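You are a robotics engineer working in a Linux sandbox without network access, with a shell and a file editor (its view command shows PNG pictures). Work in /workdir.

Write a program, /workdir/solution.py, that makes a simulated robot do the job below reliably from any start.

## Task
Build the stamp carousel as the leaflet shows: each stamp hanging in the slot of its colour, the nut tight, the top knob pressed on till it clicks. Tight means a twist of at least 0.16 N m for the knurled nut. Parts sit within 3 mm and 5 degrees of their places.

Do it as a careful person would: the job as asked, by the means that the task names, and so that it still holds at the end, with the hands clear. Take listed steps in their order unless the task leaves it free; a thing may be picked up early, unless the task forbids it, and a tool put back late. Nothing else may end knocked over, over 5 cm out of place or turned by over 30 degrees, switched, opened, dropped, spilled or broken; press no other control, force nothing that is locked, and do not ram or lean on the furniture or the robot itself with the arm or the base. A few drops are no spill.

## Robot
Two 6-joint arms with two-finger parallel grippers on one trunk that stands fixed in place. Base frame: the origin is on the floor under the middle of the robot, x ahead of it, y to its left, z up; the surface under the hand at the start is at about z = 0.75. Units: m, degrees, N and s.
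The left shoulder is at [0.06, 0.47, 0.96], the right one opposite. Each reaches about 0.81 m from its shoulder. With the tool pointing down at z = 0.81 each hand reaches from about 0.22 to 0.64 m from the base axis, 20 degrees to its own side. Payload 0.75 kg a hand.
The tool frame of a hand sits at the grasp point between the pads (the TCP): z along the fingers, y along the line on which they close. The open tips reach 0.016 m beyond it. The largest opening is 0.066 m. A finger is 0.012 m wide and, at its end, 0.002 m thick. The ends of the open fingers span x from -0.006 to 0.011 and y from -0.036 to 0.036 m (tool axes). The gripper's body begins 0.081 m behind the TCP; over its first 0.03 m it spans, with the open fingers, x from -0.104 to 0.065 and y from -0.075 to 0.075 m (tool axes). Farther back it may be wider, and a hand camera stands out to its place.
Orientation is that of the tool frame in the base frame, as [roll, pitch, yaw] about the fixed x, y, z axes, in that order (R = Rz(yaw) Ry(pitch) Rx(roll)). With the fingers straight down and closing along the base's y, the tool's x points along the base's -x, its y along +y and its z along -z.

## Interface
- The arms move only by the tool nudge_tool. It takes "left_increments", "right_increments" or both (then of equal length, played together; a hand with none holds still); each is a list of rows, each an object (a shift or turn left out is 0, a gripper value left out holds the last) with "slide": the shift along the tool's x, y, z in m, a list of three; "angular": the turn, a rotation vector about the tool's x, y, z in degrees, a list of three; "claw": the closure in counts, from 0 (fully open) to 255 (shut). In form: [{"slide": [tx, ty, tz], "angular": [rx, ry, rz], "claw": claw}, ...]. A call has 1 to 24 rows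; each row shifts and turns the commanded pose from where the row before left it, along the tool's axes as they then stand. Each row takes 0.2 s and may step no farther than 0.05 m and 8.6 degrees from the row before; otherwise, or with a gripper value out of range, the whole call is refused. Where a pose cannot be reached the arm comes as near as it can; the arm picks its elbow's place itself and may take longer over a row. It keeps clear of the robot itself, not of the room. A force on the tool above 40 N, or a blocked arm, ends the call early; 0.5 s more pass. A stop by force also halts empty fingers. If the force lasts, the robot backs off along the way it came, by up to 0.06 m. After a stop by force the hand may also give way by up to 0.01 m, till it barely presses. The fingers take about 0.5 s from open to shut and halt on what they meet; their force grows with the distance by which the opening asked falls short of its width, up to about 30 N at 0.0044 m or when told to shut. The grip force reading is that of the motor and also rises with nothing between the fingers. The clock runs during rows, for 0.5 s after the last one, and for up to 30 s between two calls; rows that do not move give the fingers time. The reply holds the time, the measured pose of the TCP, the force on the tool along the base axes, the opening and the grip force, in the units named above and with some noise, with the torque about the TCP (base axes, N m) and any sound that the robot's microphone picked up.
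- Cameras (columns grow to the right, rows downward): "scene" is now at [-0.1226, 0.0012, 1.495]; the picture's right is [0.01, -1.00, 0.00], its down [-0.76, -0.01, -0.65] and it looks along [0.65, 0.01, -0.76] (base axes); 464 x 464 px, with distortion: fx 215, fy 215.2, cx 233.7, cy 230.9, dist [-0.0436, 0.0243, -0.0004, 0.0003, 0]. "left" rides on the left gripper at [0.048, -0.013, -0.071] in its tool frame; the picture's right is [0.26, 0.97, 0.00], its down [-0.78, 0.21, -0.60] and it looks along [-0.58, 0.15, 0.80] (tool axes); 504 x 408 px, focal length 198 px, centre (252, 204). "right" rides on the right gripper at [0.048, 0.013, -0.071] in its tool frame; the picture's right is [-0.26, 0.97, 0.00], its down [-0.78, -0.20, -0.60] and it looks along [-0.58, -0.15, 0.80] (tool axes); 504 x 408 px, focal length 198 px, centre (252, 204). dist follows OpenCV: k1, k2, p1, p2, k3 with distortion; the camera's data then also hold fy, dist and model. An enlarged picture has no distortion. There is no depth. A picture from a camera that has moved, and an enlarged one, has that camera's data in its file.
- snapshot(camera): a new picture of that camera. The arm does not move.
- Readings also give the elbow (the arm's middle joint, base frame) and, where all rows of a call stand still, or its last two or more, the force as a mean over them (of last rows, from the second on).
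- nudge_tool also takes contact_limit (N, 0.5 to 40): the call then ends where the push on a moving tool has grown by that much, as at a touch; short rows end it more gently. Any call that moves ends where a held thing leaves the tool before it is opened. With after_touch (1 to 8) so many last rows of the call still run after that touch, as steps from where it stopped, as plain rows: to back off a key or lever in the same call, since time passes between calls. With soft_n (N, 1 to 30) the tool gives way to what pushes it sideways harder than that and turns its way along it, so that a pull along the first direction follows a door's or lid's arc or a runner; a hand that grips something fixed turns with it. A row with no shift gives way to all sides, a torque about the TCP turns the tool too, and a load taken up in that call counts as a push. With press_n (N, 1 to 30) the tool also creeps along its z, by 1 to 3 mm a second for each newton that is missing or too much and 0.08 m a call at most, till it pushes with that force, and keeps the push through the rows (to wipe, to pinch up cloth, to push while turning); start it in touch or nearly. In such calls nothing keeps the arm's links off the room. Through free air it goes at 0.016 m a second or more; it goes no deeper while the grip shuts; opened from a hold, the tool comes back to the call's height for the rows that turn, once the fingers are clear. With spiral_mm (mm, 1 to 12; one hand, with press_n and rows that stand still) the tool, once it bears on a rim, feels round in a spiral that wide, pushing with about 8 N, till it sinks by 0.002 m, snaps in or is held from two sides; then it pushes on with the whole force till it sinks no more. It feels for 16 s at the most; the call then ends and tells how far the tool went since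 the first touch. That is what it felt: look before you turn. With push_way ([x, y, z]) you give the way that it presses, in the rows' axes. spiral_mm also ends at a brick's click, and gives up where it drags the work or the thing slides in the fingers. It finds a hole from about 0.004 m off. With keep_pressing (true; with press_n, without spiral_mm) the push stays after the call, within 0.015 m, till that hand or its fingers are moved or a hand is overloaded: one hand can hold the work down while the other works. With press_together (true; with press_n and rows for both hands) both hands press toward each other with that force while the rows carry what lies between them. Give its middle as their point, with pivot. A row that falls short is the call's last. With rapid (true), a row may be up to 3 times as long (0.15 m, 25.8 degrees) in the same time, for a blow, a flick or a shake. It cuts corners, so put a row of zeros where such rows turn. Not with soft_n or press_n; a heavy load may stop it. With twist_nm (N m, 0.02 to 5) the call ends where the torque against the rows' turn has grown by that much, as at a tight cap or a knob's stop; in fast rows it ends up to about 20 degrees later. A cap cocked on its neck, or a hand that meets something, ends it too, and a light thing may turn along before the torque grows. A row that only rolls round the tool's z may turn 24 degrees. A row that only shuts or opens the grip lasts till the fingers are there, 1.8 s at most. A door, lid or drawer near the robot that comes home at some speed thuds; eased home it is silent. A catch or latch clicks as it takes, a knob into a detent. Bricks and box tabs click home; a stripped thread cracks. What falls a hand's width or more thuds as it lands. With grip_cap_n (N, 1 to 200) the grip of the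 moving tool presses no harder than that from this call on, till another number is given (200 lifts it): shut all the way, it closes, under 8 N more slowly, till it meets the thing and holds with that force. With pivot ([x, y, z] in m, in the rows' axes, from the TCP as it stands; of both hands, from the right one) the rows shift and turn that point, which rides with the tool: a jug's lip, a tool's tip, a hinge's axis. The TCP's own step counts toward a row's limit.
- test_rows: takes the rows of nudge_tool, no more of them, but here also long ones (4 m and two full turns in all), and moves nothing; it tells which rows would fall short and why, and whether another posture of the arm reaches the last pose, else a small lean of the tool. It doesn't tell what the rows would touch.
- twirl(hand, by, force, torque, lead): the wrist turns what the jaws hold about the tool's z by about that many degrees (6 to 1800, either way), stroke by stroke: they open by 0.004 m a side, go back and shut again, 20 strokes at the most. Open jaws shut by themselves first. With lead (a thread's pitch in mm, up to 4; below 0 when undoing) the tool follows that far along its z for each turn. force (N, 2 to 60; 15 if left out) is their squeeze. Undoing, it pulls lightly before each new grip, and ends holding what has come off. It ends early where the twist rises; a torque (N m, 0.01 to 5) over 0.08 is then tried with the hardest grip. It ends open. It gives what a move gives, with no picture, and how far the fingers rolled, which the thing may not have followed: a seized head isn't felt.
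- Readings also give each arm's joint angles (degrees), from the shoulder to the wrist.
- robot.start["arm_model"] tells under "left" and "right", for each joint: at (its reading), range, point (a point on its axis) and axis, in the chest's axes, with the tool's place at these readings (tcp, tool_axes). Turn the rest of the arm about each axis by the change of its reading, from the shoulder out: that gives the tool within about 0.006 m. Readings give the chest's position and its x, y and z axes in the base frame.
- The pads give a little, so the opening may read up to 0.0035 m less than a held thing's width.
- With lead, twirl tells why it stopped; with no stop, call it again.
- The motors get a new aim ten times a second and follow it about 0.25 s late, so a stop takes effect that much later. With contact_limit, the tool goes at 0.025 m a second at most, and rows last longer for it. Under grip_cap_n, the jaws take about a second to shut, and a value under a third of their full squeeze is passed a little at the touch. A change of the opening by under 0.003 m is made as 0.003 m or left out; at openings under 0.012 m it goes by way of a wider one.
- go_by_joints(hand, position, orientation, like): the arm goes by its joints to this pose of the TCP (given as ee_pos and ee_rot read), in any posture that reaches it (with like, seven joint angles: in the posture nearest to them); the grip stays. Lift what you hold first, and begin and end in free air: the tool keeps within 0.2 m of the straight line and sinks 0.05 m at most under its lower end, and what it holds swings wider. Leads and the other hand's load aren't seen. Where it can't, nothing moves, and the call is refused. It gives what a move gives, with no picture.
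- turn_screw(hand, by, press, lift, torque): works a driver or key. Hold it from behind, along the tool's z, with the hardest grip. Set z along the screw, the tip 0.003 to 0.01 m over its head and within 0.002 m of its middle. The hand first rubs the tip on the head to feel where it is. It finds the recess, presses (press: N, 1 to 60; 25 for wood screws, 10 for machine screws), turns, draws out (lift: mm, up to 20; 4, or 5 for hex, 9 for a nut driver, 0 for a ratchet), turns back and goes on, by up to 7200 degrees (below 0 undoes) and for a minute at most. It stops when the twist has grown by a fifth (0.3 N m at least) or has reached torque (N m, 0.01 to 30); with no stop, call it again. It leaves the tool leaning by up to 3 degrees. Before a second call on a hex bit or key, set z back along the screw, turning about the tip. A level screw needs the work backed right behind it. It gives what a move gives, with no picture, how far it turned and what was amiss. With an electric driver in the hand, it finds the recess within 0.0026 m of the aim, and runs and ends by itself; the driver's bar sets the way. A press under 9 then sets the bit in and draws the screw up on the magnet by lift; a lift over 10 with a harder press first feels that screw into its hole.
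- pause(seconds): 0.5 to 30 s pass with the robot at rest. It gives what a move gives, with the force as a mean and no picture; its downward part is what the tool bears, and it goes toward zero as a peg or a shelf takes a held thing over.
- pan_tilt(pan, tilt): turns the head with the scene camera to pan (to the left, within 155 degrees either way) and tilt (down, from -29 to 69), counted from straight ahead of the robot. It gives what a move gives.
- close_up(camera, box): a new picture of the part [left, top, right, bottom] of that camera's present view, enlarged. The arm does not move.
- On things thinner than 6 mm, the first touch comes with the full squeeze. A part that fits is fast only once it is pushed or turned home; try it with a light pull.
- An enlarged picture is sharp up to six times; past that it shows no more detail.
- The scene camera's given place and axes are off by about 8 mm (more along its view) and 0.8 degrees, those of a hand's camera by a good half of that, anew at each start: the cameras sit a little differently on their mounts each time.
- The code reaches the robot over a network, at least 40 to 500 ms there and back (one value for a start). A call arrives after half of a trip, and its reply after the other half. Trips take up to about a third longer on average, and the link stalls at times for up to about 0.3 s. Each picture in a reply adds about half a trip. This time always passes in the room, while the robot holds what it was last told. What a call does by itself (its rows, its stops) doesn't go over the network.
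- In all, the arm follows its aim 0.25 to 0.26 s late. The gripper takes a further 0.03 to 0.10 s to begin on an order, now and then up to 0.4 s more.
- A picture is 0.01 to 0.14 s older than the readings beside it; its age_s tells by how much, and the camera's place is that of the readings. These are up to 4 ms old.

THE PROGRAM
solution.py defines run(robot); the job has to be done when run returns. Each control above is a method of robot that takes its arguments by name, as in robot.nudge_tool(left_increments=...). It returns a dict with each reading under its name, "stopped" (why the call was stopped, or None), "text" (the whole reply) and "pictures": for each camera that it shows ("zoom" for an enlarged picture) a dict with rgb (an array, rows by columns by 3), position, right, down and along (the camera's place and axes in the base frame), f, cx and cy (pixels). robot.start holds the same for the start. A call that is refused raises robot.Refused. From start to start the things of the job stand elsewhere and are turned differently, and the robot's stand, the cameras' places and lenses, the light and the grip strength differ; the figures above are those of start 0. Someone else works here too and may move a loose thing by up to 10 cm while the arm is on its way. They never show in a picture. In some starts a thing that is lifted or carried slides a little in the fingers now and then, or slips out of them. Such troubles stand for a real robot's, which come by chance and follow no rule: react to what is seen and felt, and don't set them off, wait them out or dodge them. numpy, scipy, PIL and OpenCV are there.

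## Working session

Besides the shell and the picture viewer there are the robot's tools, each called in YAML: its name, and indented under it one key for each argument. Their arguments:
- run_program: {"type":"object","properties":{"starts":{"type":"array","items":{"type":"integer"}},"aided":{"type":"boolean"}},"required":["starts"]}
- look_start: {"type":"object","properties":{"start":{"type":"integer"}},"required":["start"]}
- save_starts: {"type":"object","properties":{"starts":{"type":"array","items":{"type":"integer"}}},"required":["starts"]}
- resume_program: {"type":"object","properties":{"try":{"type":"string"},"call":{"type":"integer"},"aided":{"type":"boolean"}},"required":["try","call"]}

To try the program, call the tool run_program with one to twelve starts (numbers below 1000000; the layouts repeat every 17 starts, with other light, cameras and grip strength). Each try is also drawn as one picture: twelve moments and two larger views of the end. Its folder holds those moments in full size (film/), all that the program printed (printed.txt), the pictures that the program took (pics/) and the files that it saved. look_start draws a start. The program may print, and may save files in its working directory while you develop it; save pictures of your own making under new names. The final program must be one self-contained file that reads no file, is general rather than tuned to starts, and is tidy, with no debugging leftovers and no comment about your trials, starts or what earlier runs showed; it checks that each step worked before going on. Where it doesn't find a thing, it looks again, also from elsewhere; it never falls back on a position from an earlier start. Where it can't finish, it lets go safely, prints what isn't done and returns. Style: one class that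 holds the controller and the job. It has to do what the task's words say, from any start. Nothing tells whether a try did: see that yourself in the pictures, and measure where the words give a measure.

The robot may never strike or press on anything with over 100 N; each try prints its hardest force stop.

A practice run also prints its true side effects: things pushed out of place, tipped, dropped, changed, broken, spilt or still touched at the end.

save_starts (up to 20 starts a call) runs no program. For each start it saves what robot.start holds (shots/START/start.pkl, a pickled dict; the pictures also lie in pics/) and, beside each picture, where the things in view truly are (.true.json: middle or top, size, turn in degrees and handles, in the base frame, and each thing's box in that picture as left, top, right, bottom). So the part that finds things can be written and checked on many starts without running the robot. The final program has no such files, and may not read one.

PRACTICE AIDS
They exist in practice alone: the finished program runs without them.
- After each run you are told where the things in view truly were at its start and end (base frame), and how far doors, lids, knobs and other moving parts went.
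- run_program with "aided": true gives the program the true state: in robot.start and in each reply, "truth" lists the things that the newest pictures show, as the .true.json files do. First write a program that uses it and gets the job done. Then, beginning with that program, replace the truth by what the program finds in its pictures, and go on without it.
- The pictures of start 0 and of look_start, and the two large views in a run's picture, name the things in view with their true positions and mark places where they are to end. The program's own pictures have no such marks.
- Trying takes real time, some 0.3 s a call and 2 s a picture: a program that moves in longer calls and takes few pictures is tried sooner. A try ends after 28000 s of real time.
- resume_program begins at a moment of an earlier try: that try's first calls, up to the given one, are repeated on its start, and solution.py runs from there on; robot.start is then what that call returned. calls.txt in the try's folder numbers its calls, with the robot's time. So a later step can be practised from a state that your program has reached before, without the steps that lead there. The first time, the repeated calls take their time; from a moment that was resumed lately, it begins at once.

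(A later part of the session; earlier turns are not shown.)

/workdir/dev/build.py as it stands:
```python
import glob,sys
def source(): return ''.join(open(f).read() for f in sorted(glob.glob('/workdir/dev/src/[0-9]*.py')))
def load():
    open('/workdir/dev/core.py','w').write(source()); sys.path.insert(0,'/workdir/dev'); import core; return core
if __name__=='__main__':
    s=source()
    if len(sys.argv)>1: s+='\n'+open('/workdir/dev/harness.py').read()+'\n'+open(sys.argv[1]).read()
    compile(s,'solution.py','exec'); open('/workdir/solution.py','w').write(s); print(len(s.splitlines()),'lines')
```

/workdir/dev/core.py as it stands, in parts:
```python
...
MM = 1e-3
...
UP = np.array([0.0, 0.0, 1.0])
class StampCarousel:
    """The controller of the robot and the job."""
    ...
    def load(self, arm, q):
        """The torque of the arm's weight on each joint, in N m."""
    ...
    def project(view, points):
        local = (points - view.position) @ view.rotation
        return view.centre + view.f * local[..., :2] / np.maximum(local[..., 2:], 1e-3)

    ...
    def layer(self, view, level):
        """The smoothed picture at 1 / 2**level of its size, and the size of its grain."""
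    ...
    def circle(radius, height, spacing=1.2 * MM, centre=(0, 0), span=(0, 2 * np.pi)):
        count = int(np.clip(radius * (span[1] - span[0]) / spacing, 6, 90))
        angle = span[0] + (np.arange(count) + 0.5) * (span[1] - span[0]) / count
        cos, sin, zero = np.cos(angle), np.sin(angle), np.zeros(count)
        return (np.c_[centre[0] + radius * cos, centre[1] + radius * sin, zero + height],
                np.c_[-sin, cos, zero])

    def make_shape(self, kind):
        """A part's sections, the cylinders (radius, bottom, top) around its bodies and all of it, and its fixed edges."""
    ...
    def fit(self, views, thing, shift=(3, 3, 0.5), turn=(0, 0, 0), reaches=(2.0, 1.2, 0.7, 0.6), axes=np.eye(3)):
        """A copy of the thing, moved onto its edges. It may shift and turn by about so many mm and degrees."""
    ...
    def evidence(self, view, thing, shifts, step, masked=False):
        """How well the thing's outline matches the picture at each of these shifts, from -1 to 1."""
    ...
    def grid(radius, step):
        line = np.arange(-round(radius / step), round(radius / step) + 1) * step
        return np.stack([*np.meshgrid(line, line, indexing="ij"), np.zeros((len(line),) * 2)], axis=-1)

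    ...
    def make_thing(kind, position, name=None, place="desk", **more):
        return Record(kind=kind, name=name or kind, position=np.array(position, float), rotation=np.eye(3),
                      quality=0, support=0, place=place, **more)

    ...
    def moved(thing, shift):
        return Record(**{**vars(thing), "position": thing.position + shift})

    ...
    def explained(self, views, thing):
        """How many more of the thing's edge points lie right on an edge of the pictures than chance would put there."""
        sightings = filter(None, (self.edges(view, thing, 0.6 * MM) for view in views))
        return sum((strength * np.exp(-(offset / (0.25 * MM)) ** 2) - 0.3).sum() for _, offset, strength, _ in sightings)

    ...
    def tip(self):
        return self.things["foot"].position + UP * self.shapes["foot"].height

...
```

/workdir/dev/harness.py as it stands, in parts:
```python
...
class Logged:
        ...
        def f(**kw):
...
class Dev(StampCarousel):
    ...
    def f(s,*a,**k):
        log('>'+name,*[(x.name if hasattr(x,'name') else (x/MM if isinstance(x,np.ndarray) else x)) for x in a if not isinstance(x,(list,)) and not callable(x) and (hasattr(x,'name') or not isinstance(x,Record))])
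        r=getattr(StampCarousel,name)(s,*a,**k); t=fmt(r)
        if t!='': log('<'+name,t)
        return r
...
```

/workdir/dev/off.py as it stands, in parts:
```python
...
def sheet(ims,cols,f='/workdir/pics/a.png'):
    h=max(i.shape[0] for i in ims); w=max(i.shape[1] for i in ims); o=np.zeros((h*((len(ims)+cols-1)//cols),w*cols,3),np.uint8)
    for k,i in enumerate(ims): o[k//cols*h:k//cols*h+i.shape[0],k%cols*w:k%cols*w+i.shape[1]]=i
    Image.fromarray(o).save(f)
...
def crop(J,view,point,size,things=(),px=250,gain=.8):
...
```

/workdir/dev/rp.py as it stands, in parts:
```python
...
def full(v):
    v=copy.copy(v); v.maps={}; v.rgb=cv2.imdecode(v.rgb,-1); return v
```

View /workdir/pics/a.png

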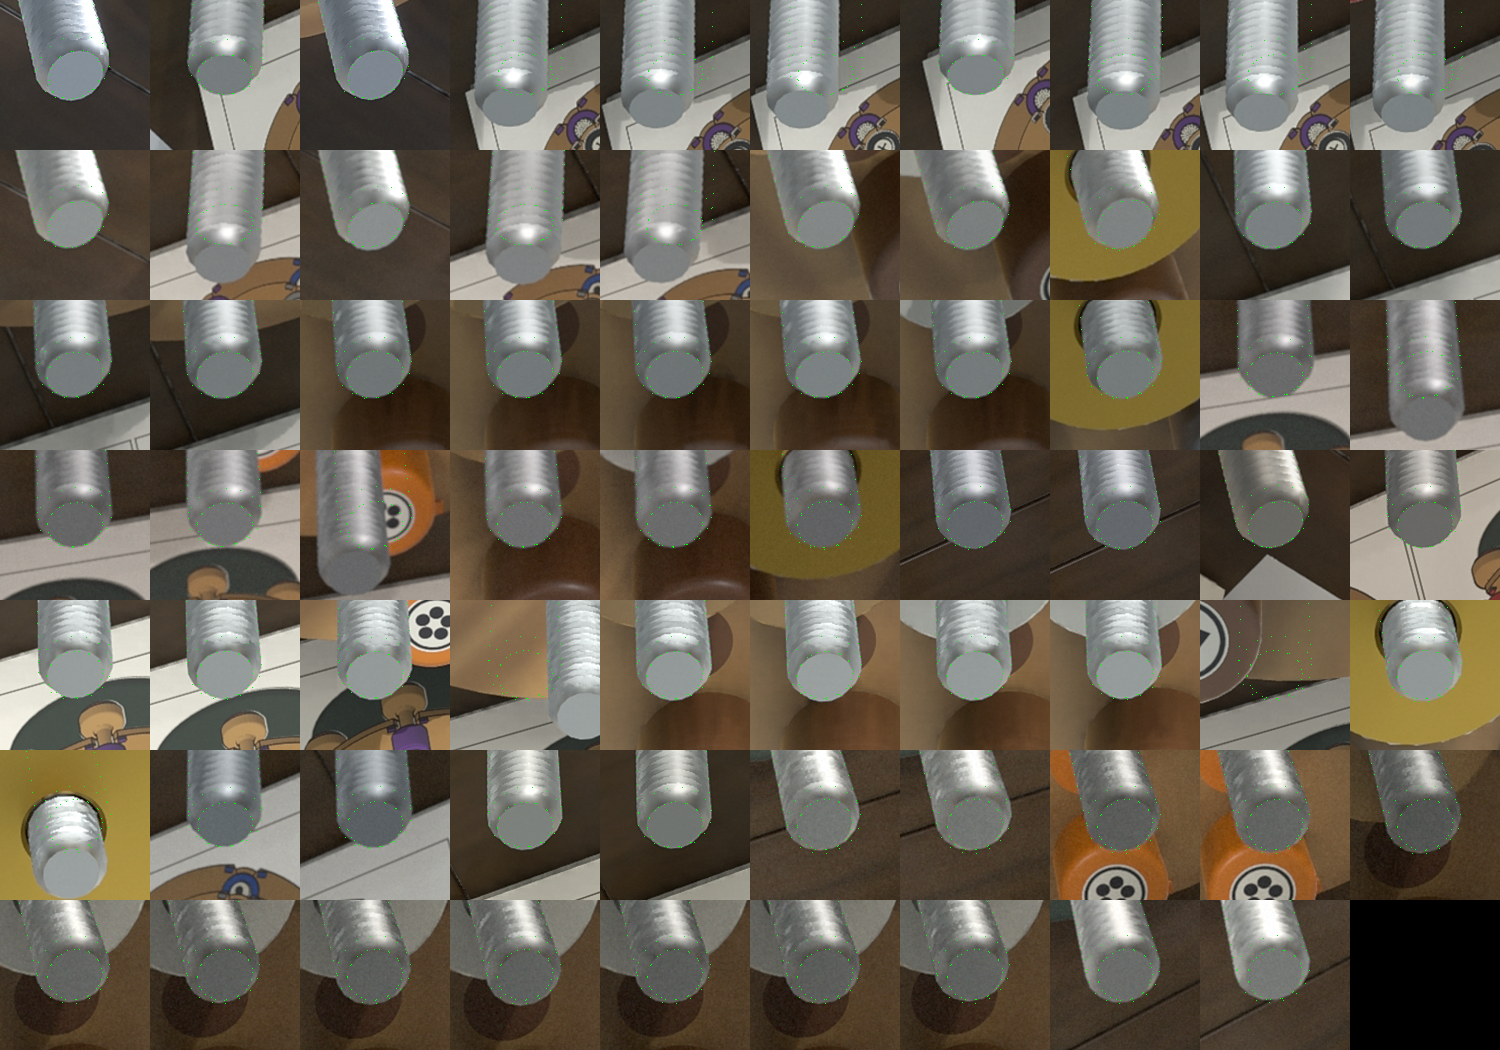

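```bash
cd /workdir/dev; cat > t46.py <<'E'
from off import *
from rp import full
T=pickle.load(open('tips2.pkl','rb'))
J=StampCarousel.__new__(StampCarousel)
J.PARTS=dict(J.PARTS); J.PARTS['post']=([[(3.9,-14),(3.9,-1.2),(2.9,0)]],[(2.9,0)])
J.shapes={k:J.make_shape(k) for k in J.PARTS}; J.head=None; J.studied=[]
ims=[]
def plain(v,P,shifts):
    "mean edge strength inside the top"
    im,grain=J.layer(v,1); px=J.project(v,P+shifts[:,None]).astype(np.float32)/2-.5
    s=cv2.remap(im,px,None,cv2.INTER_LINEAR,borderMode=cv2.BORDER_REPLICATE)
    return np.linalg.norm(s.std(axis=1),axis=1)
for run,n,arm,tilt,th,V,r in T:
    J.things=th; V=[full(v) for v in V]; tip=J.tip(); t0=time.time()
    post=J.make_thing('post',tip,'foot')
    parts=[post]+[th[name] for name in J.STACK[3:] if th[name].place=='post'][-1:]
    shifts=np.vstack([J.grid(8*MM,.5*MM).reshape(-1,3)+UP*h*MM for h in (-3,-1.5,0,1.5,3)])
    sc=sum(J.evidence(v,p,shifts,.5*MM,True) for v in V for p in parts)/2
    P=tip+np.vstack([J.circle(r*MM,0)[0] for r in (1,2.2)])
    fl=np.mean([plain(v,P,shifts) for v in V],axis=0)
    sc2=sc-0.3*fl/(fl+10)
    fits=[J.fit(V,J.moved(post,shifts[k]),(2,2,1),reaches=(0.7,0.5,0.5)) for k in np.argsort(-sc2)[:4]]
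    ex=[J.explained(V,f) for f in fits]; f=fits[int(np.argmax(ex))]; k=np.argmax(sc2); far=np.linalg.norm((shifts-shifts[k])@V[0].rotation[:,:2],axis=1)>2*MM
    print(run[4:],n,arm[0],tilt,len(parts),'old',None if r is None else (r-tip)/MM,'new',(f.position-tip)/MM,'q%.2f'%f.quality,'ex %.0f %.0f'%(ex[0],max(ex)),'fl %.1f'%fl[k],'margin %.2f (%.2f)'%(sc2[k]-sc2[far].max(),sc[k]-sc[far].max()),'%.2fs'%(time.time()-t0))
    ims.append(crop(J,V[1],f.position,.008,[f],px=150))
sheet(ims,10)
E
OMP_NUM_THREADS=1 python3 t46.py | sed 's/  */ /g'
```

```text
start115 108 r 20 1 old [ 0.31 1.91 -0.78] new [ 0.49 2.1 -1.16] q0.52 ex 53 53 fl 1.0 margin 0.17 (0.10) 0.08s
start115 154 l 23 1 old [-1.14 -4.18 -0.48] new [ 0.25 -6.05 -2.72] q0.43 ex 55 56 fl 0.7 margin 0.36 (0.16) 0.08s
start115 367 r 21 1 old [-0.22 1.77 -1.16] new [-0.14 1.83 -1.35] q0.61 ex 55 55 fl 0.7 margin 0.38 (0.16) 0.08s
start115 401 l 23 1 old [ 0.51 -2.71 -1.57] new [ 1.11 -3.22 -2.36] q0.35 ex 56 56 fl 0.7 margin 0.25 (0.10) 0.08s
start115 439 l 24 1 old None new [ 0.81 -0.64 -2.54] q0.40 ex 52 57 fl 0.6 margin 0.31 (0.11) 0.09s
start115 447 l 24 1 old None new [ 1.04 -0.63 -2.77] q0.38 ex 39 52 fl 1.1 margin 0.27 (0.13) 0.09s
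start115 455 l 24 1 old None new [ 0.99 -0.95 -2.65] q0.41 ex 52 52 fl 1.2 margin 0.32 (0.17) 0.09s
start115 463 l 24 1 old [ 3.42 -2.41 0.01] new [ 1.27 -1.05 -3.18] q0.36 ex 50 51 fl 0.6 margin 0.29 (0.16) 0.09s
start115 495 l 23 1 old None new [ 3.74 -1.53 -2.79] q0.38 ex 56 56 fl 0.7 margin 0.26 (0.12) 0.10s
start115 503 l 23 1 old None new [ 3.5 -1.34 -2.69] q0.40 ex 49 50 fl 1.1 margin 0.31 (0.17) 0.10s
start102 108 r 25 1 old [-0.99 -0.35 0.65] new [-1.36 -0.62 1.21] q0.53 ex 48 50 fl 1.9 margin 0.34 (0.15) 0.08s
start102 139 l 29 1 old [-0.31 1. 0.37] new [-0.38 0.99 0.39] q0.35 ex 54 55 fl 1.1 margin 0.22 (0.05) 0.08s
start102 379 r 27 1 old [ 0.38 -1.09 0.57] new [-0. -1.43 1.35] q0.51 ex 40 40 fl 2.6 margin 0.17 (0.11) 0.08s
start102 412 l 29 1 old [-0.79 1.65 0.82] new [-1.09 1.87 1.18] q0.33 ex 55 57 fl 2.1 margin 0.16 (0.02) 0.08s
start102 450 l 28 1 old [ 0.96 -0.83 -0.28] new [ 0.72 -0.6 0.01] q0.35 ex 41 48 fl 1.1 margin 0.16 (0.10) 0.08s
start102 661 r 23 2 old [ 0.05 -0.43 0.45] new [-0.05 -0.37 0.54] q0.61 ex 51 51 fl 1.0 margin 0.68 (0.50) 0.11s
start102 723 r 24 2 old [-0.89 -0.29 0.37] new [-0.96 -0.4 0.49] q0.56 ex 44 46 fl 0.9 margin 0.62 (0.43) 0.10s
start102 1027 r 20 2 old [-1.89 -1.45 0.49] new [-2.22 -1.74 1.23] q0.69 ex 37 40 fl 1.4 margin 0.73 (0.55) 0.11s
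start111 112 l 14 1 old [-0.12 -1.93 -0.29] new [-0.1 -1.83 -0.08] q0.59 ex 34 42 fl 0.6 margin 0.37 (0.15) 0.07s
start111 158 l 13 1 old [-0.2 0.11 0.55] new [-0.5 0.26 1.16] q0.55 ex 45 48 fl 1.1 margin 0.45 (0.30) 0.07s
start111 371 l 15 1 old [0.14 0.08 0.18] new [0.09 0.04 0.26] q0.45 ex 38 51 fl 0.9 margin 0.26 (0.06) 0.08s
start111 421 l 13 1 old [-0.39 0.25 0.44] new [-0.63 0.32 1.35] q0.51 ex 35 52 fl 1.9 margin 0.34 (0.23) 0.08s
start111 707 l 12 2 old [ 0.15 -0.29 0.25] new [-0.08 -0.18 1.14] q0.52 ex 46 47 fl 0.8 margin 0.55 (0.42) 0.10s
start111 726 l 12 2 old [-0.16 0.16 0.29] new [-0.38 0.27 1.17] q0.52 ex 48 50 fl 1.3 margin 0.59 (0.44) 0.10s
start111 750 l 12 2 old [ 0.63 -0.41 -0.25] new [ 0.43 -0.27 0.02] q0.52 ex 33 39 fl 1.2 margin 0.75 (0.55) 0.10s
start111 774 l 12 2 old [-0.24 0.35 0.39] new [-0.2 0.35 0.32] q0.51 ex 41 45 fl 1.0 margin 0.71 (0.49) 0.10s
start111 829 l 12 2 old [ 0.09 -0.04 0.26] new [-0.29 0.15 0.94] q0.46 ex 40 43 fl 1.4 margin 0.73 (0.60) 0.10s
start111 1224 l 10 2 old [ 0.41 0.94 -0.07] new [ 0.35 0.88 -0.03] q0.63 ex 40 40 fl 0.6 margin 0.92 (0.68) 0.10s
start114 110 l 15 1 old [-2.02 -0.48 0.71] new [-2.16 -0.36 1.83] q0.44 ex 30 42 fl 1.5 margin 0.32 (0.17) 0.08s
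start114 159 l 13 1 old [ 0.12 -0.03 0.77] new [-0.31 0.03 1.5 ] q0.49 ex 36 39 fl 2.0 margin 0.14 (0.08) 0.08s
start114 194 l 13 1 old [ 0.25 -0.07 0.76] new [-0.24 0.04 1.46] q0.49 ex 19 41 fl 3.0 margin 0.28 (0.14) 0.08s
start114 526 l 16 1 old [-0.43 0.07 0.6 ] new [-0.74 0.11 1.69] q0.39 ex 31 47 fl 1.2 margin 0.25 (0.14) 0.08s
start114 584 l 13 1 old [-0. 0.06 0.85] new [-0.37 0.15 1.81] q0.38 ex 26 46 fl 1.3 margin 0.25 (0.02) 0.08s
start114 848 l 12 2 old [0.04 0.02 0.85] new [-0.1 0.05 1.45] q0.50 ex 30 33 fl 2.0 margin 0.43 (0.28) 0.11s
start114 894 l 13 2 old [ 0.2 -0.22 0.18] new [-0.05 -0.06 1.48] q0.45 ex 41 42 fl 1.0 margin 0.34 (0.23) 0.10s
start114 1206 l 8 2 old [-0.94 0.57 0.14] new [-0.84 0.44 0.1 ] q0.63 ex 29 29 fl 1.2 margin 0.77 (0.54) 0.11s
start1 109 l 9 1 old [-1.27 -1.11 0.1 ] new [-1.43 -1.05 1.71] q0.48 ex 50 52 fl 6.2 margin 0.27 (0.23) 0.08s
start1 162 l 8 1 old [ 0.71 -0.49 -0.61] new [ 0.43 -0.39 1.31] q0.55 ex 38 42 fl 1.1 margin 0.48 (0.34) 0.08s
start2 109 r 24 1 old [-0.81 0.91 -0.37] new [-0.58 1.35 0.25] q0.43 ex 41 42 fl 0.9 margin 0.19 (0.12) 0.08s
start2 144 l 15 1 old [-0.47 -1.36 -0.05] new [-0.27 -1.45 -1.17] q0.51 ex 55 55 fl 1.5 margin 0.40 (0.29) 0.07s
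start3 111 l 11 1 old [ 0.53 -0.82 -0.41] new [ 0.48 -0.85 -0.37] q0.52 ex 49 49 fl 2.0 margin 0.31 (0.19) 0.07s
start3 165 l 10 1 old [-0.29 0.05 -0.32] new [-0.27 -0.01 -0.18] q0.57 ex 52 52 fl 1.2 margin 0.36 (0.20) 0.07s
start3 491 l 12 1 old [-0.08 0.02 -0.51] new [-0.07 -0.02 -0.31] q0.53 ex 54 54 fl 0.9 margin 0.31 (0.07) 0.08s
start3 537 l 10 1 old [ 0.14 -0.06 -0.18] new [ 0.23 -0.17 -0.15] q0.52 ex 52 54 fl 0.8 margin 0.24 (0.00) 0.08s
start3 879 l 9 2 old [ 0.47 -0.18 -0.12] new [ 0.79 -0.42 -1.25] q0.65 ex 50 50 fl 0.7 margin 0.63 (0.41) 0.10s
start3 905 l 9 2 old [-0.66 0.03 -0.5 ] new [-0.55 -0.04 0.11] q0.56 ex 49 51 fl 1.3 margin 0.75 (0.61) 0.11s
start3 957 l 9 2 old None new [ 0.94 -0.36 -1.13] q0.56 ex 49 49 fl 0.8 margin 0.54 (0.33) 0.10s
start3 964 l 9 2 old [ 0.03 0.28 -0.75] new [ 0.29 0.02 -0.14] q0.57 ex 55 55 fl 0.9 margin 0.70 (0.51) 0.10s
start3 1353 l 10 2 old None new [-2.59 0.01 1.39] q-0.03 ex 4 9 fl 35.4 margin 0.02 (0.01) 0.10s
start3 1360 l 0 2 old None new [ 5.46 -1.02 -1.59] q0.69 ex 43 43 fl 0.9 margin 0.23 (0.08) 0.09s
start3 1367 l 0 2 old [ 4.67 -0.72 -0.18] new [ 4.78 -0.8 -0. ] q0.70 ex 38 50 fl 3.2 margin 0.23 (0.08) 0.10s
start5 108 l 15 1 old [-0.92 -0.65 -0.31] new [-0.77 -0.82 -1.43] q0.48 ex 44 44 fl 2.0 margin 0.30 (0.25) 0.07s
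start5 158 l 13 1 old [-0.3 0.21 -0.16] new [-0. -0.07 -1.3 ] q0.45 ex 33 43 fl 1.3 margin 0.35 (0.20) 0.07s
start6 109 l 16 1 old [-0.41 0.99 0.36] new [-0.67 1.26 2.42] q0.53 ex 52 52 fl 0.5 margin 0.18 (0.10) 0.07s
start6 156 l 14 1 old [ 0.08 -0.01 -0. ] new [0.03 0.12 1.63] q0.49 ex 55 55 fl 1.5 margin 0.19 (0.13) 0.07s
start7 111 l 0 1 old [-0.29 -1.47 -0.27] new [-0.08 -1.66 0.22] q0.59 ex 25 40 fl 2.3 margin 0.35 (0.19) 0.07s
start7 158 l 0 1 old [ 0.15 0.28 -0.24] new [ 0.21 0.3 -0.06] q0.59 ex 36 39 fl 2.5 margin 0.47 (0.29) 0.07s
start7 361 l 0 1 old [-0.62 0.16 -0.18] new [-0.69 0.15 1.28] q0.50 ex 44 44 fl 1.6 margin 0.37 (0.21) 0.08s
start7 406 l 0 1 old [ 0.55 -0.3 -0.34] new [ 0.7 -0.39 0.13] q0.54 ex 42 42 fl 3.0 margin 0.33 (0.20) 0.08s
start7 633 l 0 2 old [-0.19 0.17 -0.18] new [-0.13 0.16 -0.06] q0.44 ex 43 43 fl 2.2 margin 0.77 (0.68) 0.10s
start7 663 l 0 2 old None new [-0.96 0.23 2.58] q0.44 ex 27 44 fl 2.1 margin 0.67 (0.50) 0.09s
start7 670 l 0 2 old None new [-0.33 0.07 1.28] q0.42 ex 29 42 fl 1.8 margin 0.57 (0.49) 0.10s
start7 677 l 0 2 old None new [-0.19 0. 1.33] q0.49 ex 30 34 fl 1.9 margin 0.56 (0.49) 0.10s
start7 684 l 0 2 old None new [-0.29 -0.05 0.37] q0.41 ex 27 38 fl 2.1 margin 0.53 (0.39) 0.10s
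start7 691 l 0 2 old None new [-0.31 0.03 1.47] q0.42 ex 19 33 fl 1.7 margin 0.69 (0.52) 0.09s
start7 698 l 0 2 old None new [-0.39 0.02 1.58] q0.41 ex 40 40 fl 2.0 margin 0.34 (0.32) 0.10s
start7 705 l 0 2 old None new [-0.18 0.14 1.26] q0.42 ex 21 44 fl 1.9 margin 0.61 (0.45) 0.10s
start11 111 l 0 1 old [-1.32 0.01 -0.04] new [-1.65 0.23 1.07] q0.54 ex 33 35 fl 2.2 margin 0.26 (0.20) 0.07s
start11 159 l 0 1 old [ 0.09 0.16 -0.14] new [-0.16 0.34 1.06] q0.55 ex 36 36 fl 1.9 margin 0.36 (0.23) 0.07s
```

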